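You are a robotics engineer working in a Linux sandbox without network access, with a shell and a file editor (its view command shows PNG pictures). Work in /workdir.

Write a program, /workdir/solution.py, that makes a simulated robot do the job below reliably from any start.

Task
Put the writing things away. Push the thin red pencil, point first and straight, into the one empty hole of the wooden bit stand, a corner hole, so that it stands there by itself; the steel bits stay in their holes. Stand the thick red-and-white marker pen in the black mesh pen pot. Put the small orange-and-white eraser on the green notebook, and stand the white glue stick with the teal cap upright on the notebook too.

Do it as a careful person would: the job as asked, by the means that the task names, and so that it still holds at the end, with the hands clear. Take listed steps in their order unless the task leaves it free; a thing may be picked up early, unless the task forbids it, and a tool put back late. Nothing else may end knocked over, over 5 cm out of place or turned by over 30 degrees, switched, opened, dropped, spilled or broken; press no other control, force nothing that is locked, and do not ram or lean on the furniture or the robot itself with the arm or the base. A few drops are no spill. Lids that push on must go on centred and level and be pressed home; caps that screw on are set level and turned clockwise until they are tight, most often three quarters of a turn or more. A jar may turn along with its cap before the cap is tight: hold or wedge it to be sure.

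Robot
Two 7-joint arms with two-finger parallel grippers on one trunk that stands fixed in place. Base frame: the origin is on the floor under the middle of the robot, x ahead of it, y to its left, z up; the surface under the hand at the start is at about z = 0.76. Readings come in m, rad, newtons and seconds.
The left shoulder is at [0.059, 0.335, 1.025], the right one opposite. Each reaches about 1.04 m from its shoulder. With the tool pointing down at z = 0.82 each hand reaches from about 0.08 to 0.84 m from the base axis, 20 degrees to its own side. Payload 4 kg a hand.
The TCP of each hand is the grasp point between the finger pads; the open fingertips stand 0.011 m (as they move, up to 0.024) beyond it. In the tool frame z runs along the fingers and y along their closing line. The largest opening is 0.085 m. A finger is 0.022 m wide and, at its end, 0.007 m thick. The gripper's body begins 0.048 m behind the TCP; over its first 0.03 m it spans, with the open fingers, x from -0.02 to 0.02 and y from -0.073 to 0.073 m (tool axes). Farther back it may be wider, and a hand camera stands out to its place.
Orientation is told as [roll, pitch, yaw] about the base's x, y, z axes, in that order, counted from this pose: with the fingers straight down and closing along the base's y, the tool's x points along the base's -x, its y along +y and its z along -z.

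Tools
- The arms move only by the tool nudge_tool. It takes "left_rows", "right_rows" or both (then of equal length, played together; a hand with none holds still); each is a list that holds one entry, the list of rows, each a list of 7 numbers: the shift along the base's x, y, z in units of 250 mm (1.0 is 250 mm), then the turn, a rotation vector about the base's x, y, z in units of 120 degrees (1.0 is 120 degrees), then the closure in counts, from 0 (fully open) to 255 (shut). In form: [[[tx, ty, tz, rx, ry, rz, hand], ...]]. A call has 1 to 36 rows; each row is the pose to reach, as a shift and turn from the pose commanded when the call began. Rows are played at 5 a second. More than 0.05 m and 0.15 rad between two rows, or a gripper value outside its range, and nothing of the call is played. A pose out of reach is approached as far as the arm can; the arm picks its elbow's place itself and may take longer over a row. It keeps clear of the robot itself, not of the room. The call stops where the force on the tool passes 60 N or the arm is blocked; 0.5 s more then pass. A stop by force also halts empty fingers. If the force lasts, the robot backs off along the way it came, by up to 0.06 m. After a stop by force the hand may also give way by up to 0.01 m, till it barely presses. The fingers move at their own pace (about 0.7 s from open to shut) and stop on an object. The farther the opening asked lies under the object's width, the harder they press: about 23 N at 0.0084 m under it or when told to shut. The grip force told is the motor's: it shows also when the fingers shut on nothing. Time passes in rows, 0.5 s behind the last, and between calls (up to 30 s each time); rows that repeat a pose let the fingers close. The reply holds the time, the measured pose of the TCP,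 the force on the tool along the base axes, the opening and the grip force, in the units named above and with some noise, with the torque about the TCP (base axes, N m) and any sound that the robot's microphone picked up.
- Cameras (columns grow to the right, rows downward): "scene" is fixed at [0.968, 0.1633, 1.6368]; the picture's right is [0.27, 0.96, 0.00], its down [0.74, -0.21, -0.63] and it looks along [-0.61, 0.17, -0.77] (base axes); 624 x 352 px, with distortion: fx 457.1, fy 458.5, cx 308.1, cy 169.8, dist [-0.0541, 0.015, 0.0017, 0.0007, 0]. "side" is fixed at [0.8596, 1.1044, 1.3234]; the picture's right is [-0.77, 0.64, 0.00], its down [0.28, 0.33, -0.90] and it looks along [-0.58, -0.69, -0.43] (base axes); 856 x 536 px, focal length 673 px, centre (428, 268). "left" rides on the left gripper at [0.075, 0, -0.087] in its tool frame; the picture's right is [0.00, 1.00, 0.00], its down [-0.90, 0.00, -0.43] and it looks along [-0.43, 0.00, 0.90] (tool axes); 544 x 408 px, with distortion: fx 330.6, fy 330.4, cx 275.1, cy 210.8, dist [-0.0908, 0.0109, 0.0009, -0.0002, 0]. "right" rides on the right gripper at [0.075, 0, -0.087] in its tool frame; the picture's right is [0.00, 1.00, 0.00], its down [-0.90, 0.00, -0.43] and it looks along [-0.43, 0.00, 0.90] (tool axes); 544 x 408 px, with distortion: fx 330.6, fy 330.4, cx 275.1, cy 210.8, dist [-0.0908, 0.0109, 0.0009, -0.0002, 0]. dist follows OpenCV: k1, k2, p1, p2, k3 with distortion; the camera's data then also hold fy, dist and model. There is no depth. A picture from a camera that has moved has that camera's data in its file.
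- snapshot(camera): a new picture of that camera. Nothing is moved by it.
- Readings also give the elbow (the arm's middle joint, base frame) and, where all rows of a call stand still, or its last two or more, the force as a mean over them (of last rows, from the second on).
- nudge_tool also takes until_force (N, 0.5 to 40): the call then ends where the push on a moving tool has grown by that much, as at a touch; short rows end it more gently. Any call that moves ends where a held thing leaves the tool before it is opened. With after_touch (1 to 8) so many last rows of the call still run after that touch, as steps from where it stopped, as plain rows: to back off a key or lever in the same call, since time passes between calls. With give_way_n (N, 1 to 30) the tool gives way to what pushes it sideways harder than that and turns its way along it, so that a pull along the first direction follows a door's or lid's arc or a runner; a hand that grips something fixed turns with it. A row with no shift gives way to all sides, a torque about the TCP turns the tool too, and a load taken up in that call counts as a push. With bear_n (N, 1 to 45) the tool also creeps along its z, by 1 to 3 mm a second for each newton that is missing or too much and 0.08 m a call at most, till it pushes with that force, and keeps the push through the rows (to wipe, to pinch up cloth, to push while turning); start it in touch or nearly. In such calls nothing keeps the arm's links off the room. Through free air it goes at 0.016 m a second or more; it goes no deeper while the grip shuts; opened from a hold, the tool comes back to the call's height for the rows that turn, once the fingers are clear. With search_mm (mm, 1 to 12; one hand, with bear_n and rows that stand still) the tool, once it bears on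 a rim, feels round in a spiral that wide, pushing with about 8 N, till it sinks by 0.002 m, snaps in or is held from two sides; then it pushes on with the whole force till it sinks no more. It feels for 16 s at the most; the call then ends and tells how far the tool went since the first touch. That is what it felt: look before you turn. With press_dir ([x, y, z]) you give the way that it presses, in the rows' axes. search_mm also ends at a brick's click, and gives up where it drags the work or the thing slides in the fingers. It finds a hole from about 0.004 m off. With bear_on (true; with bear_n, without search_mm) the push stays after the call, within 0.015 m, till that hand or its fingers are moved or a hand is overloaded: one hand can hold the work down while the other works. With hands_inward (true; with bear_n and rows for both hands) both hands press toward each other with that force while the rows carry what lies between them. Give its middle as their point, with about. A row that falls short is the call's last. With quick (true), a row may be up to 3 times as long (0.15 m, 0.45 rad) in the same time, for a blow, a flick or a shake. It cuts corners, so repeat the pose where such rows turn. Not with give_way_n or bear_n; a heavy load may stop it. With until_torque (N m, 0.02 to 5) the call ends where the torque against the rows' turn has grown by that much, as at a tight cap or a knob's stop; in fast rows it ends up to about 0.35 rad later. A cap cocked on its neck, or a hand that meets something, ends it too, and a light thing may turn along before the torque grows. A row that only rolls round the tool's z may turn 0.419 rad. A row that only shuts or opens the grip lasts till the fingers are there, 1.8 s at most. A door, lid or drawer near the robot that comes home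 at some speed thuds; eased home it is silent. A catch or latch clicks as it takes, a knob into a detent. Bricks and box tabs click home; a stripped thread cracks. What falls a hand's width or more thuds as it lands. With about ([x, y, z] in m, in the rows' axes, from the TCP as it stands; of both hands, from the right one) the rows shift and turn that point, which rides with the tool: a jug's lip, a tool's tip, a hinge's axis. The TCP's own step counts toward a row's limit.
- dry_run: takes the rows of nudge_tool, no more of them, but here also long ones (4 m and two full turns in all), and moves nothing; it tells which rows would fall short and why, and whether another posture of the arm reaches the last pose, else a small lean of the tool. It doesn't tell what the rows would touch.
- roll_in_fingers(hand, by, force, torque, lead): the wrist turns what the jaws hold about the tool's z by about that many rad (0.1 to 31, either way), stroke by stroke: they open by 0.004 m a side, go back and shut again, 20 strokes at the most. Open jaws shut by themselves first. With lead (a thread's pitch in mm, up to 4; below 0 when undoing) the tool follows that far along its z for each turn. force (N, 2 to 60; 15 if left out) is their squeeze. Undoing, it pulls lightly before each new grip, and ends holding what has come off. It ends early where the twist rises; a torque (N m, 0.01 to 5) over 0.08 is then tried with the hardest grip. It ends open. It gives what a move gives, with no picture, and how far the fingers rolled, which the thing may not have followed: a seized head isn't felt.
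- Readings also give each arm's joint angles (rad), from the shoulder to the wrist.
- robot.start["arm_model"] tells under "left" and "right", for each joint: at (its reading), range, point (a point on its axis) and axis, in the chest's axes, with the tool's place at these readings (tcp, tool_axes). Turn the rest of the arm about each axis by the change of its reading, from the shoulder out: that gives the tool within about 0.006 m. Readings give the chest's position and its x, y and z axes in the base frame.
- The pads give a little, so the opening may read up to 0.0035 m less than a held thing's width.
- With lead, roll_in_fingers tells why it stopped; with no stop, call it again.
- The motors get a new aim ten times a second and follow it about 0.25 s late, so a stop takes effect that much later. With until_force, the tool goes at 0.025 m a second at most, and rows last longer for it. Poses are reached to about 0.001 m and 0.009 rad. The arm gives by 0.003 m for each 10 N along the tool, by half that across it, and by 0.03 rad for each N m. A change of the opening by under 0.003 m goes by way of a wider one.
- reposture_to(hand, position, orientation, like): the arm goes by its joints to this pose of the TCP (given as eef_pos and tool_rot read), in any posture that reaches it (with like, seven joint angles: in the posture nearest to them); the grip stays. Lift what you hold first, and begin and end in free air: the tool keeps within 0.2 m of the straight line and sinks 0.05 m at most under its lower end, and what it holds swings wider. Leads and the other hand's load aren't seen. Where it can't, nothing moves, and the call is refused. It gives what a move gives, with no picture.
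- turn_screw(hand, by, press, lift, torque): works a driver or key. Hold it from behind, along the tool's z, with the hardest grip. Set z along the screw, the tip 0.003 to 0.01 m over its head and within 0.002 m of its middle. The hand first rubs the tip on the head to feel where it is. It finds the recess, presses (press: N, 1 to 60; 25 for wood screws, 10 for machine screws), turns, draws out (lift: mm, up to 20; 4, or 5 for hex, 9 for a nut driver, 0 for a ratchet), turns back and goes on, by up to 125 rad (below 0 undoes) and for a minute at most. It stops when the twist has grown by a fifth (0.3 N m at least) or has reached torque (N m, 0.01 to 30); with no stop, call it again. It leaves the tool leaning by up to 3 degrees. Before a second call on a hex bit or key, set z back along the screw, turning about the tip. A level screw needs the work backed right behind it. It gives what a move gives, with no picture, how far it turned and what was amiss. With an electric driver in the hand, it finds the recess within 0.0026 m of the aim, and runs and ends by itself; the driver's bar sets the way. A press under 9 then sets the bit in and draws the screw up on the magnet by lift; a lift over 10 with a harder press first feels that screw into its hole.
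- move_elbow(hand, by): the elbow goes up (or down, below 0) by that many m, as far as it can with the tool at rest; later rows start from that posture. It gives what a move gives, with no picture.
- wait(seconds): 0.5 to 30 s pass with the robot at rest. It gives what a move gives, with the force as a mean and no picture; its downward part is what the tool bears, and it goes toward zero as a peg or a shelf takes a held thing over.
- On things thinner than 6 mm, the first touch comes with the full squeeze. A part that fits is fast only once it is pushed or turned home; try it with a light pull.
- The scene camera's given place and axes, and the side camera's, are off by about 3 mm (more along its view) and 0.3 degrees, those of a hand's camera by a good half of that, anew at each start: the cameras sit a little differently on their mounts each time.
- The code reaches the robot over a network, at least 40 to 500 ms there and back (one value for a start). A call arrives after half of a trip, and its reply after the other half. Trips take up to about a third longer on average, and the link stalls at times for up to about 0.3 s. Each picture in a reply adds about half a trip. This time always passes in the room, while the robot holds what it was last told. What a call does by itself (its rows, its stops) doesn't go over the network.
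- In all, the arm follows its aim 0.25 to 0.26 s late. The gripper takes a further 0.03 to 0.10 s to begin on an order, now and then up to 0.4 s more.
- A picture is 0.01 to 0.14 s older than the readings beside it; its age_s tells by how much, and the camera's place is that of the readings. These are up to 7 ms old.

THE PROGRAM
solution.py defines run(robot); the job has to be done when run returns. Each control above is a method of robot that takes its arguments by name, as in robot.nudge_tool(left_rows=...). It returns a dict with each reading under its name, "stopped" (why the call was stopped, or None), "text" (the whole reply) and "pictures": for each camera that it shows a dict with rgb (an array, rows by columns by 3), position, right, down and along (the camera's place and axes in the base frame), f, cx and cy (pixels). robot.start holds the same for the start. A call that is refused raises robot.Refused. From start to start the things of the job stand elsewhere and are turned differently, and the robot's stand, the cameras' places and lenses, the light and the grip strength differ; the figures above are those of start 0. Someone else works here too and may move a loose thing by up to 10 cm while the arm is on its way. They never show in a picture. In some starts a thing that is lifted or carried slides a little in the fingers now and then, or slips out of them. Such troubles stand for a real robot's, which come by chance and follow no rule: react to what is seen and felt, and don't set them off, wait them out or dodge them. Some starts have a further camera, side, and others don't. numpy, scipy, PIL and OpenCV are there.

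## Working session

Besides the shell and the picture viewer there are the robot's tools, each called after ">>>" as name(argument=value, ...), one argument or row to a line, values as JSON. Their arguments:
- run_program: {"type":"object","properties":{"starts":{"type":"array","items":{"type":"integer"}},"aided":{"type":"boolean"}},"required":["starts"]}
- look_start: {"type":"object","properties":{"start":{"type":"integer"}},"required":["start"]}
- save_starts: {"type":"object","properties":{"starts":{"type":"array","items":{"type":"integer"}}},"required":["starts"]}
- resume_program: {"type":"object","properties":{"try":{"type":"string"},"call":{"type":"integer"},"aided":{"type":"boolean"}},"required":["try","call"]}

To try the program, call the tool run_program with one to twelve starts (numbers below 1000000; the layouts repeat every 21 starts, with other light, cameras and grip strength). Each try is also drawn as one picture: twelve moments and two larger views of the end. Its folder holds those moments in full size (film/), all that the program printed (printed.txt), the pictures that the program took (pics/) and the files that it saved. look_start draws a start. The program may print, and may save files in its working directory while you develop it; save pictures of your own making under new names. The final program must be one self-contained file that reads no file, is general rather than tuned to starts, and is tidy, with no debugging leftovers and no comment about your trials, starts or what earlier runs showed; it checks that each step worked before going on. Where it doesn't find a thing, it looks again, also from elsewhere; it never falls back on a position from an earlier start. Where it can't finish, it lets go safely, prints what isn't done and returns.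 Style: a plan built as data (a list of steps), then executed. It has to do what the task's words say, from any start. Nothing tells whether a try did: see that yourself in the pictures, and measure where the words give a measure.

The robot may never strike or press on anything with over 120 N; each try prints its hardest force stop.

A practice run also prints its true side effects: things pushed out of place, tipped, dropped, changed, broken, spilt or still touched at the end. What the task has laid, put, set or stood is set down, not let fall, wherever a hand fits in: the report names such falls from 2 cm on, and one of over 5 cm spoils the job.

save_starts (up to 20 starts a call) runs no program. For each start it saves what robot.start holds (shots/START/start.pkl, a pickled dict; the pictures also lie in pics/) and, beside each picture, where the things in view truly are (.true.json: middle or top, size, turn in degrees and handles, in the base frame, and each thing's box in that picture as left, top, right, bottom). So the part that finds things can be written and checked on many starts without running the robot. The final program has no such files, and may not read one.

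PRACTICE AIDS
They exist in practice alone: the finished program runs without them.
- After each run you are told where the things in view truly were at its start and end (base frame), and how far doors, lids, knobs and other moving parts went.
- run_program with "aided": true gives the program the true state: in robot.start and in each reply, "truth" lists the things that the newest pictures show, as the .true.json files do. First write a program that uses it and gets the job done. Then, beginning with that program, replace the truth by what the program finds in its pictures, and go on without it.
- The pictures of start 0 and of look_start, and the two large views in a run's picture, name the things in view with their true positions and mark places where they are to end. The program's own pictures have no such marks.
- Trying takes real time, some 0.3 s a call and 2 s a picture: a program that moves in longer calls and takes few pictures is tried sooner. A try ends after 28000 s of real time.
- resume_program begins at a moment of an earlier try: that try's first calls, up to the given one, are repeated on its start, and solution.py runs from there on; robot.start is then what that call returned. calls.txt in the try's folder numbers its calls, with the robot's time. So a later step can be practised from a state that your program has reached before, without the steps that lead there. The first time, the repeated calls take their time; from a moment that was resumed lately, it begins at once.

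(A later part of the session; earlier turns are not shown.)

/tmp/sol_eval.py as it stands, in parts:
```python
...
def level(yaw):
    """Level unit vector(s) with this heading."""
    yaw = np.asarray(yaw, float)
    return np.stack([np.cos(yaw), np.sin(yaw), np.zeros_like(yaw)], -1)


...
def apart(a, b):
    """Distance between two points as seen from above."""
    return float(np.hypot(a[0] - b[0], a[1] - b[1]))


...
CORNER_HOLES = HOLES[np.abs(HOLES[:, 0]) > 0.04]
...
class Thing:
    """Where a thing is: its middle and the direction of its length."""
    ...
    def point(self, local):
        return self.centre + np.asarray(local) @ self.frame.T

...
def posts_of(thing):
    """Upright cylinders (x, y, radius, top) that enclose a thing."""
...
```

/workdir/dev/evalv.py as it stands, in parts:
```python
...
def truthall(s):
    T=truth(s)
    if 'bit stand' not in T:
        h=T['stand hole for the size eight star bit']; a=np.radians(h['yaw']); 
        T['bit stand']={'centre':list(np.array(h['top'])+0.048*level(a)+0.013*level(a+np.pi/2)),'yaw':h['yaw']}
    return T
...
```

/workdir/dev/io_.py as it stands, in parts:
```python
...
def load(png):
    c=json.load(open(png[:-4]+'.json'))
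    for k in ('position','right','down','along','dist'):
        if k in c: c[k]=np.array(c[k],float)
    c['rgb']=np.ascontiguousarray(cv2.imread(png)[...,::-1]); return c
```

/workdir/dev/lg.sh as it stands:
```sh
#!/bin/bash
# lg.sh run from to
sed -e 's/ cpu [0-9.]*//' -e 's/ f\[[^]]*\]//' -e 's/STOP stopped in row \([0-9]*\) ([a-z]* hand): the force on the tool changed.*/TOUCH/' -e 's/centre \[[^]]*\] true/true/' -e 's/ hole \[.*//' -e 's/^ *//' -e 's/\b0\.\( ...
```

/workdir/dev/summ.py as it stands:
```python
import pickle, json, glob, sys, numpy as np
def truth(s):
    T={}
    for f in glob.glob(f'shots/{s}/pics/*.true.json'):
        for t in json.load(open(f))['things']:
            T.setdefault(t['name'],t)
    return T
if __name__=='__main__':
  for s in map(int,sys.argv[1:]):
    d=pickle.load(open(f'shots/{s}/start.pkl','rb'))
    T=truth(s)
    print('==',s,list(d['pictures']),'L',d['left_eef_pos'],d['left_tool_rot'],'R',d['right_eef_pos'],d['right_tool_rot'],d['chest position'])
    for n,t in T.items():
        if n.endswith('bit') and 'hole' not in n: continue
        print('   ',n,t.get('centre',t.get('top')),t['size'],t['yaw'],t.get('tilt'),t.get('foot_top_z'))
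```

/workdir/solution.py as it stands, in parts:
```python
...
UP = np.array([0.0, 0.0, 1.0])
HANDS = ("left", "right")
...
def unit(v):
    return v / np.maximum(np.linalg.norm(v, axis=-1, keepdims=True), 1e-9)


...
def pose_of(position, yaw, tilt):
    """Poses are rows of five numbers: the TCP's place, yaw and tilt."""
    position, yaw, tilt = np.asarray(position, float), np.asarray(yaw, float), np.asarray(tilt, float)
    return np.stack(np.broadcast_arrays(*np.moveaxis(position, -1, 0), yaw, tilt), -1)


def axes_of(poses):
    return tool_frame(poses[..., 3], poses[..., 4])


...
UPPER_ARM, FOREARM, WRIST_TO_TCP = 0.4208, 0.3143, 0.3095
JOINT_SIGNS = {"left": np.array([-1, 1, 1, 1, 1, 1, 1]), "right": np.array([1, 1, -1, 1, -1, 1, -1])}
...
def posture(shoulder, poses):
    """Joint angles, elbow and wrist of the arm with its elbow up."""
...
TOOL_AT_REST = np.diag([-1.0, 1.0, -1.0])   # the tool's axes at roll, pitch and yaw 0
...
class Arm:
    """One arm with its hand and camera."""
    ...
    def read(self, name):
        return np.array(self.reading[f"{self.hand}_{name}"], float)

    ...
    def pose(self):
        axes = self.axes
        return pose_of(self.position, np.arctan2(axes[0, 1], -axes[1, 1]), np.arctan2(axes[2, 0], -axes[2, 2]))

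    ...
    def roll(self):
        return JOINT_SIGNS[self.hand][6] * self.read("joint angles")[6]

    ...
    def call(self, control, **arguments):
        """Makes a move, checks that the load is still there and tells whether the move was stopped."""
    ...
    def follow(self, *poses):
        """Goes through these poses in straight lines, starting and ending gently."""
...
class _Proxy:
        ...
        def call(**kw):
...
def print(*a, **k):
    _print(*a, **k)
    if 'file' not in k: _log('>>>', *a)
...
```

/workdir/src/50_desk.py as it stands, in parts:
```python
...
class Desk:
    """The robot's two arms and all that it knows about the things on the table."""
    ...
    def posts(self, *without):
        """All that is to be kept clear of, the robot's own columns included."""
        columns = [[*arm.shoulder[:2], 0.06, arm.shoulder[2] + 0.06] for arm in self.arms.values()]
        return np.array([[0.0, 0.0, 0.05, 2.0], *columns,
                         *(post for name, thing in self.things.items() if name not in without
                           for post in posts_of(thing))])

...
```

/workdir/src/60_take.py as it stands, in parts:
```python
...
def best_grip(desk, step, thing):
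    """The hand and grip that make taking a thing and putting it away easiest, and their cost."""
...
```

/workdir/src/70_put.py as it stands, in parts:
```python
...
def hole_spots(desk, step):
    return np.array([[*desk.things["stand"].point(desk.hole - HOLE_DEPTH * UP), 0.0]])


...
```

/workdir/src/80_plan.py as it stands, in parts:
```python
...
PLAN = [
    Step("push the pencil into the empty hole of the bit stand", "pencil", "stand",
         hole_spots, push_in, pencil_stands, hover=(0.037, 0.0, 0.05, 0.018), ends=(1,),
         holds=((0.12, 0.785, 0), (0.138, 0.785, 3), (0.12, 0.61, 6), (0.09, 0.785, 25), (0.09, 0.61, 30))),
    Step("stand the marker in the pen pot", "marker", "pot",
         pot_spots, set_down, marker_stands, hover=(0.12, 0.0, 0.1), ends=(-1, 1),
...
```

```bash
cd /workdir && cat dev/mkexp2.sh; cat > /tmp/exp.py <<'E'

def run(robot):
    for hand in HANDS:
        arm = Arm(robot, hand)
        def model(p): return JOINT_SIGNS[hand] * posture(arm.shoulder, p)[0]
        def show(tag): print(hand[0], tag, arm.reading['time_s'], np.round(arm.read('joint angles'), 1), np.round(arm.position, 2))
        off = np.abs(arm.read('joint angles') - model(arm.pose))[:3].max()
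        if off < 0.9: continue
        show('start')
        def rep(pose, tag):
            try:
                arm.call(robot.reposture_to, hand=hand, position=pose[:3].tolist(),
                      orientation=Rotation.from_matrix(axes_of(pose) @ TOOL_AT_REST).as_euler("xyz").tolist(), like=model(pose).tolist())
                show(tag); return True
            except Setback as e:
                print(tag, e); return False
        if rep(arm.pose, 'same'): continue
        arm.call(robot.move_elbow, hand=hand, by=0.3); show('elbow')
        if rep(arm.pose, 'same2'): continue
        way = unit((arm.position - arm.shoulder) * [1, 1, 0])
        easy = pose_of(arm.shoulder + FOREARM * way + (UPPER_ARM - WRIST_TO_TCP) * UP, arm.pose[3], 0.0)
        arm.follow(easy); show('singular')
        if rep(arm.pose, 'same3'): continue
        arm.call(robot.move_elbow, hand=hand, by=0.3); show('elbow')
        rep(arm.pose, 'same4')
E
cat src/*.py /tmp/exp.py > solution.py
python3 - <<'E'
import pickle,glob,numpy as np
out=[]
for f in glob.glob('/workdir/shots/*/start.pkl'):
    s=pickle.load(open(f,'rb'))
    for h in ('left','right'):
        q=s[h+'_joint angles']
        if abs(q[2])>1.0: out.append((int(f.split('/')[-2]),h[0],np.round(q[:3],1).tolist()))
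print(sorted(out))
E
```

```text
#!/bin/bash
cd /workdir; cat src/00_head.py src/10_things.py src/20_vision.py src/26_stand.py src/28_hand.py src/30_model.py src/40_arm.py src/60_take.py dev/explib2.py dev/$1.py > solution.py
[(2, 'l', [2.3, -0.7, 1.2]), (3, 'r', [2.2, -0.4, 1.4]), (7, 'l', [-0.9, 0.3, -1.5]), (9, 'l', [-0.9, 0.7, -1.7]), (15, 'r', [-0.4, 0.4, -1.2]), (17, 'l', [0.6, 0.3, 1.2]), (18, 'r', [-0.6, 0.3, -1.2]), (21, 'l', [0.6, 0.3, 1.3]), (22, 'l', [-1.9, -0.2, -1.1]), (23, 'l', [0.8, 0.4, 1.3]), (28, 'l', [2.0, -0.4, 1.6]), (30, 'l', [0.7, 0.5, 1.2]), (33, 'l', [-1.9, -0.2, -1.2]), (34, 'l', [-0.5, 0.4, -1.2]), (36, 'r', [-0.6, 0.4, -1.3]), (37, 'r', [-0.6, 0.4, -1.4]), (41, 'r', [-0.7, 0.6, -1.4]), (45, 'r', [-0.8, 0.3, -1.4]), (49, 'l', [2.1, -0.6, 1.1]), (52, 'r', [-0.6, 0.5, -1.2]), (57, 'l', [-0.4, 0.3, -1.0]), (900063, 'r', [2.3, -0.4, 1.5]), (900067, 'l', [2.2, -0.8, 1.2]), (900068, 'l', [-0.6, 0.2, -1.0]), (900075, 'r', [-0.4, 0.3, -1.0]), (900078, 'r', [-0.4, 0.3, -1.0])]
```

>>> run_program(
  starts=[2,3,22,9],
  aided=true,
)

```text
start 2: the program ran to its end; ended at 6 s after 1 calls; force stops 0; side effects: none; picture: runs/034_start2/film.png
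truly, at the start (base frame, m): pencil middle [0.544, 0.092, 0.764], turned -135.0 degrees; stand hole for the size eight star bit top [0.661, 0.086, 0.77], turned -135.0 degrees; marker pen middle [0.686, 0.233, 0.769], turned -135.0 degrees; pen pot middle [0.321, -0.083, 0.809], turned 14.0 degrees; eraser middle [0.808, 0.434, 0.766], turned 93.0 degrees; notebook middle [0.859, 0.159, 0.766], turned 45.0 degrees; glue stick middle [0.431, -0.052, 0.808], turned -30.0 degrees; small cross bit middle [0.593, 0.018, 0.783], turned -45.0 degrees; narrow flat bit middle [0.612, -0.001, 0.783], turned -45.0 degrees; size twenty star bit middle [0.61, 0.035, 0.783], turned -45.0 degrees; four millimetre hex bit middle [0.629, 0.016, 0.783], turned -45.0 degrees; left slotted screw middle [0.615, -0.207, 0.777], turned -129.0 degrees; right slotted screw middle [0.6, -0.226, 0.777], turned -129.0 degrees; right cross screw middle [0.63, -0.189, 0.777], turned -129.0 degrees; size fifteen star bit middle [0.627, 0.052, 0.783], turned -45.0 degrees; left cross screw middle [0.645, -0.17, 0.777], turned -129.0 degrees
truly, at the end (base frame, m): pencil middle [0.544, 0.092, 0.764], turned -135.0 degrees; stand hole for the size eight star bit top [0.661, 0.086, 0.77], turned -135.0 degrees; marker pen middle [0.686, 0.233, 0.769], turned -135.0 degrees; pen pot middle [0.321, -0.083, 0.809], turned 14.0 degrees; eraser middle [0.808, 0.434, 0.766], turned 93.0 degrees; notebook middle [0.859, 0.159, 0.766], turned 45.0 degrees; glue stick middle [0.431, -0.052, 0.808], turned -30.0 degrees; small cross bit middle [0.593, 0.018, 0.783], turned -45.0 degrees; narrow flat bit middle [0.612, -0.001, 0.783], turned -45.0 degrees; size twenty star bit middle [0.61, 0.035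, 0.783], turned -45.0 degrees; four millimetre hex bit middle [0.629, 0.016, 0.783], turned -45.0 degrees; left slotted screw middle [0.615, -0.207, 0.777], turned -129.0 degrees; right slotted screw middle [0.6, -0.226, 0.777], turned -129.0 degrees; right cross screw middle [0.63, -0.189, 0.777], turned -129.0 degrees; size fifteen star bit middle [0.627, 0.052, 0.783], turned -45.0 degrees; left cross screw middle [0.645, -0.17, 0.777], turned -129.0 degrees
l start 0.0 [ 2.3 -0.7  1.2  1.6  0.6  1.8  2.1] [0.39 0.24 1.11]
l same 6.1 [0.3 0.1 0.  1.6 0.  1.5 2.9] [0.39 0.24 1.11]

start 3: the program ran to its end; ended at 6 s after 1 calls; force stops 0; side effects: none; picture: runs/034_start3/film.png
truly, at the start (base frame, m): pencil middle [0.58, -0.014, 0.764], turned -135.0 degrees; stand hole for the size eight star bit top [0.697, -0.021, 0.77], turned -135.0 degrees; marker pen middle [0.721, 0.127, 0.769], turned -135.0 degrees; pen pot middle [0.354, -0.182, 0.809], turned 43.0 degrees; eraser middle [0.873, 0.152, 0.766], turned -66.0 degrees; notebook middle [0.964, -0.115, 0.766], turned -150.0 degrees; glue stick middle [0.535, -0.183, 0.808], turned -143.0 degrees; size twenty star bit middle [0.646, -0.071, 0.783], turned -45.0 degrees; small cross bit middle [0.629, -0.088, 0.783], turned -45.0 degrees; size fifteen star bit middle [0.663, -0.054, 0.783], turned -45.0 degrees; bit stand middle [0.672, -0.064, 0.769], turned -135.0 degrees; four millimetre hex bit middle [0.664, -0.09, 0.783], turned -45.0 degrees; three millimetre hex bit middle [0.681, -0.073, 0.783], turned -45.0 degrees; narrow flat bit middle [0.647, -0.107, 0.783], turned -45.0 degrees; two and a half millimetre hex bit middle [0.698, -0.056, 0.783], turned -45.0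 degrees
truly, at the end (base frame, m): pencil middle [0.58, -0.014, 0.764], turned -135.0 degrees; stand hole for the size eight star bit top [0.697, -0.021, 0.77], turned -135.0 degrees; marker pen middle [0.721, 0.127, 0.769], turned -135.0 degrees; pen pot middle [0.354, -0.182, 0.809], turned 43.0 degrees; eraser middle [0.873, 0.152, 0.766], turned -66.0 degrees; notebook middle [0.964, -0.115, 0.766], turned -150.0 degrees; glue stick middle [0.535, -0.183, 0.808], turned -143.0 degrees; small cross bit middle [0.629, -0.088, 0.783], turned -45.0 degrees; size fifteen star bit middle [0.663, -0.054, 0.783], turned -45.0 degrees; bit stand middle [0.672, -0.064, 0.769], turned -135.0 degrees; four millimetre hex bit middle [0.664, -0.09, 0.783], turned -45.0 degrees; narrow flat bit middle [0.647, -0.107, 0.783], turned -45.0 degrees
r start 0.0 [ 2.2 -0.4  1.4  1.4  0.4  1.8  2.5] [ 0.39 -0.24  1.18]
r same 5.9 [ 0.4  0.1  0.1  1.4 -0.   1.7  2.9] [ 0.39 -0.24  1.18]

start 22: the program ran to its end; ended at 5 s after 1 calls; force stops 0; side effects: none; picture: runs/034_start22/film.png
truly, at the start (base frame, m): pencil middle [0.37, 0.45, 0.764], turned -90.0 degrees; stand hole for the size eight star bit top [0.457, 0.528, 0.77], turned -90.0 degrees; marker pen middle [0.37, 0.65, 0.769], turned -90.0 degrees; pen pot middle [0.453, 0.314, 0.809], turned -82.0 degrees; eraser middle [0.473, 0.959, 0.766], turned 131.0 degrees; notebook middle [0.625, 0.685, 0.766], turned -54.0 degrees; glue stick middle [0.337, 0.176, 0.808], turned 101.0 degrees; small cross bit middle [0.457, 0.432, 0.783], turned 0.0 degrees; size twenty star bit middle [0.457, 0.456, 0.783], turned 0.0 degrees; size fifteen star bit middle [0.457, 0.48, 0.783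], turned 0.0 degrees; size ten star bit middle [0.457, 0.504, 0.783], turned 0.0 degrees; four millimetre hex bit middle [0.483, 0.456, 0.783], turned 0.0 degrees; narrow flat bit middle [0.483, 0.432, 0.783], turned 0.0 degrees; three millimetre hex bit middle [0.483, 0.48, 0.783], turned 0.0 degrees; bit stand middle [0.47, 0.48, 0.769], turned -90.0 degrees; two and a half millimetre hex bit middle [0.483, 0.504, 0.783], turned 0.0 degrees
truly, at the end (base frame, m): pencil middle [0.37, 0.45, 0.764], turned -90.0 degrees; stand hole for the size eight star bit top [0.457, 0.528, 0.77], turned -90.0 degrees; marker pen middle [0.37, 0.65, 0.769], turned -90.0 degrees; pen pot middle [0.453, 0.314, 0.809], turned -82.0 degrees; eraser middle [0.473, 0.959, 0.766], turned 131.0 degrees; notebook middle [0.625, 0.685, 0.766], turned -54.0 degrees; glue stick middle [0.337, 0.176, 0.808], turned 101.0 degrees; small cross bit middle [0.457, 0.432, 0.783], turned 0.0 degrees; size twenty star bit middle [0.457, 0.456, 0.783], turned 0.0 degrees; size fifteen star bit middle [0.457, 0.48, 0.783], turned 0.0 degrees; size ten star bit middle [0.457, 0.504, 0.783], turned 0.0 degrees; four millimetre hex bit middle [0.483, 0.456, 0.783], turned 0.0 degrees; narrow flat bit middle [0.483, 0.432, 0.783], turned 0.0 degrees; three millimetre hex bit middle [0.483, 0.48, 0.783], turned 0.0 degrees; bit stand middle [0.47, 0.48, 0.769], turned -90.0 degrees; two and a half millimetre hex bit middle [0.483, 0.504, 0.783], turned 0.0 degrees
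l start 0.0 [-1.9 -0.2 -1.1  1.8 -0.2  1.5 -2.4] [0.31 0.45 1.09]
l same 4.5 [-0.5 -0.1 -0.   1.8 -0.   1.4 -2.7] [0.31 0.45 1.09]

start 9: the program ran to its end; ended at 4 s after 1 calls; force stops 0; side effects: none; picture: runs/034_start9/film.png
truly, at the start (base frame, m): pencil middle [0.544, 0.092, 0.764], turned -135.0 degrees; stand hole for the size eight star bit top [0.661, 0.086, 0.77], turned -135.0 degrees; marker pen middle [0.686, 0.233, 0.769], turned -135.0 degrees; pen pot middle [0.312, -0.093, 0.809], turned 25.0 degrees; eraser middle [0.792, 0.348, 0.766], turned -107.0 degrees; notebook middle [0.897, 0.198, 0.766], turned -125.0 degrees; glue stick middle [0.487, -0.126, 0.808], turned -2.0 degrees; right slotted screw middle [0.6, -0.226, 0.777], turned -129.0 degrees; screw test block middle [0.622, -0.198, 0.77], turned -129.0 degrees; small cross bit middle [0.593, 0.018, 0.783], turned -45.0 degrees; narrow flat bit middle [0.612, -0.001, 0.783], turned -45.0 degrees; size twenty star bit middle [0.61, 0.035, 0.783], turned -45.0 degrees; four millimetre hex bit middle [0.629, 0.016, 0.783], turned -45.0 degrees; size fifteen star bit middle [0.627, 0.052, 0.783], turned -45.0 degrees; three millimetre hex bit middle [0.646, 0.033, 0.783], turned -45.0 degrees; magnetic bit handle middle [0.713, -0.126, 0.771], turned -44.0 degrees
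truly, at the end (base frame, m): pencil middle [0.544, 0.092, 0.764], turned -135.0 degrees; stand hole for the size eight star bit top [0.661, 0.086, 0.77], turned -135.0 degrees; marker pen middle [0.686, 0.233, 0.769], turned -135.0 degrees; pen pot middle [0.312, -0.093, 0.809], turned 25.0 degrees; eraser middle [0.792, 0.348, 0.766], turned -107.0 degrees; notebook middle [0.897, 0.198, 0.766], turned -125.0 degrees; glue stick middle [0.487, -0.126, 0.808], turned -2.0 degrees; right slotted screw middle [0.6, -0.226, 0.777], turned -129.0 degrees; screw test block middle [0.622, -0.198, 0.77], turned -129.0 degrees; small cross bit middle [0.593, 0.018, 0.783], turned -45.0 degrees; narrow flat bit middle [0.612, -0.001, 0.783], turned -45.0 degrees; size twenty star bit middle [0.61, 0.035, 0.783], turned -45.0 degrees; four millimetre hex bit middle [0.629, 0.016, 0.783], turned -45.0 degrees; size fifteen star bit middle [0.627, 0.052, 0.783], turned -45.0 degrees; three millimetre hex bit middle [0.646, 0.033, 0.783], turned -45.0 degrees; magnetic bit handle middle [0.713, -0.126, 0.771], turned -44.0 degrees
l start 0.0 [-0.9  0.7 -1.7  1.5  0.7  1.6  2.4] [0.44 0.32 1.08]
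l same 4.3 [-0.2  0.2 -0.3  1.6  0.   1.4  3.1] [0.44 0.32 1.08]
```

```bash
cd /workdir && dev/lg.sh 033_start2 176 250 'see (notebook|eraser|glue|marker|pot|stand)' | cut -c1-110
```

```text
#117 t146.5 nudge l n4 p[.6378 .0995 .8960] y133 t-35 w0.0068 q[2.6 1.8 -.1 .3 -2.4]
#118 t148.1 nudge l n1 p[.6375 .0998 .8961] y134 t-35 w0.0162 q[2.6 1.8 -.1 .3 -2.4]
TRUTH pencil [.651 .087 .856] -> [.636 .101 .852] yaw -19.0->-38.0 tilt 107 z [.769, .935]
WATCH lean [-2.34 -3.50] tip [.6517 .0893 .7681] true ([.636, .101, .852], -38.0, [.769, .935])
#120 t149.7 nudge l n1 p[.6382 .0996 .8976] y134 t-36 w0.0032 q[2.6 1.8 -.1 .3 -2.4]
>>>   the pencil slipped out of the fingers
#121 t151.0 nudge l n1 p[.6375 .1001 .8971] y134 t-35 w0.0298 q[2.6 1.8 -.1 .3 -2.4]
#122 t152.8 nudge l n5 p[.6085 .1296 .9716] y133 t-35 w0.0298 q[2.5 1.8 -.1 .5 -2.4]
TRUTH pencil [.636 .101 .852] -> [.635 .107 .852] yaw -38.0->-36.0 tilt 108 z [.769, .934]
TRUTH stand [.633 .042 .769] -> [.633 .047 .769] yaw -133.0->-132.0 tilt 0 z [.76, .779]
find_in_hole .73 lean [-.268 .208] err [-0 -0 -4]
see pencil .73 [.635 .107] up err [-0 -0 -4]
best_grip left [.61 .13 .89 -3.80 -.96] w0.0076 cost 2.8
best_route to [.51 .20 .97 2.48 -.96] cost 3.4
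#125 t155.7 nudge l n6 p[.5136 .2004 .9715] y143 t-55 w0.0341 q[1.8 2.4 -.3 -.3 -2.1]
find_in_hole .84 lean [-.259 .195] err [1 -1 -4]
see pencil .84 [.636 .106] up err [1 -1 -4]
best_grip left [.61 .13 .89 -3.79 -.94] w0.0076 cost 2.9
best_route to [.57 .16 .93 2.50 -.94] cost 2.3
#128 t158.3 nudge l n5 p[.5654 .1594 .9269] y143 t-54 w0.0341 q[2.0 2.3 -.4 -.4 -2.0]
find_in_hole .85 lean [.359 -.275] err [49 -38 -9]
see pencil .85 [.684 .069] up err [49 -38 -9]
best_grip left [.68 .07 .89 2.49 -.49] w0.0076 cost 1.4
best_route to [.63 .11 1.02 2.49 -.49] cost 1.2
#131 t161.9 nudge l n7 p[.6278 .1112 1.0220] y143 t-28 w0.0341 q[2.7 1.5 .1 .7 -2.8]
find_in_hole .43 lean [-.248 .194] err [2 -4 -4]
LOST pencil .43 shows 1.00 err [2 -4 -4]
find_in_hole .42 lean [-.229 .178] err [3 -5 -3]
find_in_hole .69 lean [-.226 .178] err [-6 -3 -3]
find_in_hole .96 lean [-.238 .223] err [-5 -3 -4]
see pencil .96 [.630 .104] up err [-5 -3 -4]
best_grip left [.61 .13 .89 -3.89 -.94] w0.0076 cost 1.5
best_route to [.52 .21 .97 2.39 -.94] cost 1.8
#137 t166.3 nudge l n7 p[.5185 .2099 .9730] y137 t-54 w0.0341 q[1.8 2.3 -.1 -.1 -2.2]
find_in_hole .87 lean [-.262 .201] err [0 -0 -4]
see pencil .87 [.635 .107] up err [0 -0 -4]
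best_grip left [.61 .13 .89 -3.80 -.95] w0.0076 cost 2.7
best_route to [.57 .16 .93 2.49 -.95] cost 2.3
#140 t168.9 nudge l n5 p[.5645 .1598 .9257] y142 t-54 w0.0341 q[2.0 2.3 -.2 -.4 -2.2]
find_in_hole .88 lean [.273 -.210] err [41 -32 -5]
see pencil .88 [.676 .075] up err [41 -32 -5]
best_grip left [.67 .08 .89 2.49 -.43] w0.0076 cost 1.1
best_route to [.62 .12 1.03 2.49 -.43] cost 1.4
#143 t172.3 nudge l n7 p[.6255 .1159 1.0324] y142 t-25 w0.0341 q[2.7 1.4 .1 .9 -2.9]
find_in_hole .42 lean [.106 -.236] err [32 -40 -2]
LOST pencil .42 shows 1.00 err [32 -40 -2]
find_in_hole .40 lean [.164 -.294] err [31 -39 -4]
find_in_hole .70 lean [-.226 .178] err [-6 -3 -3]
find_in_hole .96 lean [-.231 .226] err [-5 -3 -4]
see pencil .96 [.630 .104] up err [-5 -3 -4]
best_grip left [.61 .13 .89 -3.92 -.94] w0.0076 cost 1.3
best_route to [.52 .21 .97 2.37 -.94] cost 1.6
#149 t176.8 nudge l n7 p[.5210 .2110 .9729] y135 t-54 w0.0341 q[1.8 2.3 -.1 -.1 -2.1]
find_in_hole .85 lean [-.262 .205] err [0 -1 -4]
see pencil .85 [.635 .106] up err [0 -1 -4]
best_grip left [.61 .13 .89 -3.80 -.95] w0.0076 cost 2.6
best_route to [.57 .16 .93 2.48 -.95] cost 2.1
#152 t179.5 nudge l n5 p[.5661 .1603 .9267] y142 t-54 w0.0341 q[2.0 2.3 -.2 -.4 -2.2]
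find_in_hole .85 lean [.275 -.227] err [42 -33 -5]
see pencil .85 [.677 .074] up err [42 -33 -5]
best_grip left [.68 .08 .89 2.45 -.42] w0.0076 cost 1.0
best_route to [.63 .11 1.03 2.45 -.42] cost 1.3
#155 t182.8 nudge l n7 p[.6265 .1162 1.0314] y141 t-24 w0.0341 q[2.6 1.4 .1 .9 -2.8]
find_in_hole .46 lean [.004 -.119] err [19 -28 0]
LOST pencil .46 shows 1.00 err [19 -28 0]
find_in_hole .48 lean [-.015 -.119] err [19 -28 0]
find_in_hole .74 lean [-.229 .188] err [-5 -3 -3]
find_in_hole .96 lean [-.231 .223] err [-5 -3 -4]
see pencil .96 [.630 .104] up err [-5 -3 -4]
best_grip left [.61 .13 .89 -3.91 -.94] w0.0076 cost 1.3
best_route to [.52 .21 .98 2.37 -.94] cost 1.6
#161 t187.4 nudge l n7 p[.5206 .2087 .9779] y136 t-54 w0.0341 q[1.8 2.3 -.1 -.1 -2.1]
find_in_hole .85 lean [-.265 .204] err [0 -1 -4]
see pencil .85 [.635 .106] up err [0 -1 -4]
>>>   the pencil doesn't stay where it was seen
```

```bash
cd /workdir && cat > dev/creep.py <<'E'
import pickle,glob,sys,re,numpy as np
for run in sys.argv[1:]:
    last=None; out=[]
    times={int(m[1]):float(m[2]) for m in re.finditer(r'#(\d+) t([\d.]+)',open(f'/workdir/runs/{run}/log.txt').read())}
    for f in sorted(glob.glob(f'/workdir/runs/{run}/v*.pkl')):
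        d=pickle.load(open(f,'rb')); t=d['truth']; n=int(f[-7:-4])
        if 'pencil' not in t or 'hole' not in t or d['load'] and d['load']['name']=='pencil': continue
        p=t['pencil']
        if p['centre'][2]<0.84: continue
        k=(tuple(np.round((np.array(p['centre'])-t['hole']['top'])[:2]*1e3).astype(int).tolist()),p['yaw'],p['tilt'])
        if k!=last: out.append(f"t{max([v for m,v in times.items() if m<n]):.0f}:{k[0]} y{k[1]:.0f} {k[2]}")
        last=k
    print(run,*out[:14],sep=' | ')
E
python3 dev/creep.py 033_start0 033_start4 033_start6 033_start7 033_start8
```

```text
033_start0 | t51:(-5, 3) y-24 91
033_start4 | t54:(1, -3) y150 89
033_start6 | t61:(-4, 2) y-27 91
033_start7 | t53:(0, -4) y89 91
033_start8 | t70:(2, -3) y121 90
```

```bash
cd /workdir && cat dev/offline.py; grep -h "TRUTH" runs/03[0-3]*/log.txt | grep -E "(marker|pencil|eraser|glue|pot|notebook) \[[^]]*0\.(764|769|766|808|809)\] -> \[[^]]*0\.(764|769|766|808|809)\]" | sed -e 's/ *TRUTH //' -e 's/ tilt.*//' -e 's/\b0\././g' | awk '!s[$0]++' | head -40
```

```text
# survey + first grip choices on saved starts
import sys,os,time,pickle; sys.path.insert(0,'dev')
from evalv import truthall, starts
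exec(''.join(open(f'src/{f}').read() for f in sorted(os.listdir('src'))))
N={'pencil':'pencil','marker':'marker pen','glue':'glue stick','eraser':'eraser','notebook':'notebook','stand':'bit stand','pot':'pen pot'}
class R: pass
ss=[int(a) for a in sys.argv[2:]] or starts()
for s in ss:
    r=R(); r.start=pickle.load(open(f'shots/{s}/start.pkl','rb')); T=truthall(s)
    if 'noside' in sys.argv[1]: r.start['pictures'].pop('side',None)
    t0=time.time(); d=Desk(r); out=f'{s:6d} {time.time()-t0:.1f}s'
    for n in KINDS:
        if n not in d.things: out+=f' {n}:MISSING'; continue
        e=apart(d.things[n].centre,T[N[n]]['centre'])
        if e>0.02 or (n=='glue' and not d.things[n].upright): out+=f" {n}:{e*1e3:.0f}mm({d.things[n].score:.2f}{' SURE' if n in d.sure else ''})"
    out+=' unsure '+','.join(n for n in KINDS if n not in d.sure)
    if 'grip' in sys.argv[1]:
        d.hole=CORNER_HOLES[np.argmin([apart(p,T['stand hole for the size eight star bit']['top']) for p in d.things['stand'].point(CORNER_HOLES)])]
        for st in PLAN:
            t0=time.time(); g,c=best_grip(d,st,d.things[st.thing]); out+=f'\n      {st.thing} {g.hand} y{np.degrees(g.pose[3]):.0f} t{np.degrees(g.pose[4]):.0f} w{g.load.width} cost {c:.1f} ({time.time()-t0:.1f}s)' if 'v' in sys.argv[1] else f' | {g.hand[0]} t{np.degrees(g.pose[4]):.0f} {c:.0f}'
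            if st.thing=='pencil': d.things['pencil']=Thing('pencil',hole_spots(d,st)[0,:3]+0.086*UP,-UP)
            else: d.things.pop(st.thing)
    print(out,flush=True)
pencil [.580 -.014 .764] -> [.582 -.016 .764] yaw -135.0->-137.0
pencil [.372 .400 .764] -> [.374 .403 .764] yaw -91.0->-89.0
pencil [.374 .403 .764] -> [.391 .452 .764] yaw -89.0->-63.0
pencil [.522 -.150 .764] -> [.522 -.145 .764] yaw -91.0->-88.0
pencil [.544 .092 .764] -> [.535 .162 .764] yaw -135.0->-136.0
pencil [.544 .092 .764] -> [.543 .033 .764] yaw -135.0->-134.0
pencil [.370 .400 .764] -> [.336 .318 .764] yaw -90.0->-90.0
pencil [.544 .092 .764] -> [.546 .090 .764] yaw -135.0->-136.0
pencil [.544 .022 .764] -> [.547 .027 .764] yaw -135.0->-133.0
```

```bash
cd /workdir && cat > dev/mc.py <<'E'
# Monte Carlo: is there a grip when one thing is displaced / turned?
import sys,os,time,pickle; sys.path.insert(0,'dev')
from evalv import truthall, starts
exec(''.join(open(f'src/{f}').read() for f in sorted(os.listdir('src'))))
class R: pass
rng=np.random.default_rng(int(sys.argv[2]) if len(sys.argv)>2 else 0); turn='turn' in sys.argv[1]
tot={s.thing:[] for s in PLAN}
for s in range(21):
    r=R(); r.start=pickle.load(open(f'shots/{s}/start.pkl','rb')); T=truthall(s); d=Desk(r)
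    d.hole=CORNER_HOLES[np.argmin([apart(p,T['stand hole for the size eight star bit']['top']) for p in d.things['stand'].point(CORNER_HOLES)])]
    out=f'{s:2d}'
    for st in PLAN:
        t0=d.things[st.thing]; cs=[best_grip(d,st,t0)[1]]
        while len(cs)<7:
            t=replace(t0,centre=t0.centre+rng.uniform(0.03,0.1)*level(rng.uniform(-4,4)))
            if turn and not t.upright: t=replace(t,axis=level(rng.uniform(-4,4)))
            p=np.array(posts_of(t)); others=d.posts(st.thing)
            if (np.hypot(p[:,None,0]-others[:,0],p[:,None,1]-others[:,1])-p[:,None,2]-others[:,2]).min()<0.012: continue
            d.things[st.thing]=t; cs.append(best_grip(d,st,t)[1])
        d.things[st.thing]=t0
        tot[st.thing]+=cs[1:]; out+=f' | {st.thing[0]} {cs[0]:3.0f} '+''.join('X' if c>100 else '+' if c>30 else '.' for c in cs[1:])
        if st.thing=='pencil': d.things['pencil']=Thing('pencil',hole_spots(d,st)[0,:3]+0.086*UP,-UP)
        elif st.thing=='marker': d.things['marker']=Thing('marker',np.append(d.things['pot'].centre[:2],0.831),UP)
        else: d.things.pop(st.thing)
    print(out,flush=True)
print({k:round(float(np.mean(np.array(v)>100)),2) for k,v in tot.items()})
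E
(python3 dev/mc.py shift > /tmp/mc1.txt &  python3 dev/mc.py turn > /tmp/mc2.txt; wait); paste /tmp/mc1.txt <(cut -c3- /tmp/mc2.txt)
```

```text
 0 | p   8 ...... | m   9 ...... | e   4 ...... | g   5 ......	 | p   8 X..X.. | m   9 ...... | e   4 ...... | g   5 ......
 1 | p   9 ...... | m   8 ...... | e   8 ...... | g   4 ......	 | p   9 ....X. | m   8 ...... | e   8 ...... | g   4 ......
 2 | p   8 ...... | m   5 ...... | e   7 ...... | g   5 ......	 | p   8 ...X.. | m   5 ...... | e   7 ...... | g   5 ......
 3 | p  11 ...... | m   6 ...... | e  10 ...... | g   6 ......	 | p  11 ...+.. | m   6 ....X. | e  10 ...... | g   6 ......
 4 | p   8 +...+. | m   5 X..... | e  10 ...... | g  12 ......	 | p   8 ...... | m   5 ...... | e  10 ...... | g  12 ......
 5 | p   7 ...... | m   4 ...... | e   5 ...... | g   4 ......	 | p   7 .....X | m   4 ...... | e   5 ...... | g   4 ......
 6 | p   9 ..+... | m   4 ...... | e   5 ...... | g   5 ......	 | p   9 .....+ | m   4 ...... | e   5 ...... | g   5 ......
 7 | p   8 X..... | m   4 ...... | e   6 ....X. | g   7 ......	 | p   8 ...X.. | m   4 ...... | e   6 ...... | g   7 ......
 8 | p   8 ...... | m   5 ...... | e   8 ...... | g   5 ......	 | p   8 ...... | m   5 ...... | e   8 ...... | g   5 ......
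 9 | p   8 ...... | m   5 ....X. | e   7 ...... | g   5 ......	 | p   8 ...... | m   5 ...X.. | e   7 ...... | g   5 ......
10 | p   5 ...... | m   5 ...... | e   8 ...... | g   5 ......	 | p   5 ...... | m   5 ...... | e   8 ...... | g   5 ......
11 | p   7 ...... | m   7 ...... | e   5 ...... | g   6 ......	 | p   7 .XX.X. | m   7 ...... | e   5 ...... | g   6 ......
12 | p   8 ...... | m   5 ...... | e   5 ...... | g   5 ......	 | p   8 X...X. | m   5 ...... | e   5 ...... | g   5 ......
13 | p   9 ....+. | m   6 ..X... | e   8 ...... | g   4 ......	 | p   9 ...+.. | m   6 ...... | e   8 .....+ | g   4 ......
14 | p  12 +X..XX | m  14 .X.... | e   6 ...... | g   5 ......	 | p  12 ..+X.. | m  14 ...... | e   6 ...... | g   5 ......
15 | p  13 X.X..X | m  14 ...X.X | e   6 ...... | g   5 ......	 | p  13 .X.X.. | m  14 ..XX.. | e   6 ...... | g   5 ......
16 | p   8 ...... | m   5 ...X.. | e   6 ...... | g   6 ......	 | p   8 ...... | m   5 ...... | e   6 ...... | g   6 ......
17 | p   8 ...... | m   9 ...... | e   4 ...... | g   8 ......	 | p   8 X...X. | m   9 ...... | e   4 ...... | g   8 ......
18 | p   4 ...... | m   6 ...... | e   5 ...... | g   5 ......	 | p   4 .X.... | m   6 ...... | e   5 ...... | g   5 ......
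19 | p   9 ...... | m  13 ..X... | e   6 ...... | g   7 ......	 | p   9 ..+... | m  13 .X..X. | e   6 ...... | g   7 ......
20 | p   9 ...... | m   6 ....X. | e   6 ...... | g   5 ......	 | p   9 .X.+.. | m   6 ...... | e   6 ...... | g   5 ......
{'pencil': 0.06, 'marker': 0.07, 'eraser': 0.01, 'glue': 0.0}	pencil': 0.14, 'marker': 0.05, 'eraser': 0.0, 'glue': 0.0}
```

```bash
cd /workdir && for r in runs/03[0-3]*; do echo -n "$(basename $r): "; grep -o "nudge [lr].* q\[[-0-9.]*" $r/log.txt | sed -e 's/nudge \([lr]\).*q\[/\1 /' | awk '{v=$2<0?-$2:$2; if(v>m[$1])m[$1]=v; if(!($1 in f))f[$1]=$2} END{for(k in m) printf "%s first %s max %s;  ",k,f[k],m[k]}'; echo -n " dry:$(grep -c ' dry ' $r/log.txt)"; echo; done; grep -h " dry " runs/033_start[04678]/log.txt runs/032*/log.txt | grep -o "(row [0-9]*: [^;]*" | sed 's/row [0-9]*: //' | sort | uniq -c
```

```text
030_start27:  dry:
031_start10: l first 0.9 max 0.9;  r first -0.4 max 0.9;   dry:0
031_start3: l first 0.4 max 0.4;  r first 1.9 max 2.0;   dry:0
031_start33: l first -2.1 max 2.1;  r first 1.1 max 1.1;   dry:3
031_start5: l first -0.2 max 1.6;  r first 1.1 max 1.1;   dry:0
032_start0: l first 0.2 max 1;  r first 1.1 max 1.1;   dry:0
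032_start10: l first 0.9 max 0.9;  r first -0.4 max 0.9;   dry:0
032_start2: l first 2.2 max 2.3;  r first 0.6 max 0.6;   dry:8
032_start30: l first 1.1 max 1.5;  r first -0.3 max 0.6;   dry:0
033_start0: l first 0.2 max 1.4;  r first 1.1 max 1.1;   dry:0
033_start2: l first 1.7 max 2.7;  r first 0.6 max 0.6;   dry:11
033_start4: l first 0.3 max 2;  r first -0.4 max 0.4;   dry:0
033_start6: l first 0.2 max 1.1;  r first 1.1 max 1.1;   dry:0
033_start7: l first -0.8 max 1;  r first 0.9 max 1.3;   dry:0
033_start8: l first -0.2 max 0.9;  r first 1.0 max 1.0;   dry:0
      8 (joint 1 at its end (1 is at the shoulder)grep: runs/030_start27/log.txt: No such file or directory
grep: runs/030_start27/log.txt: No such file or directory
```

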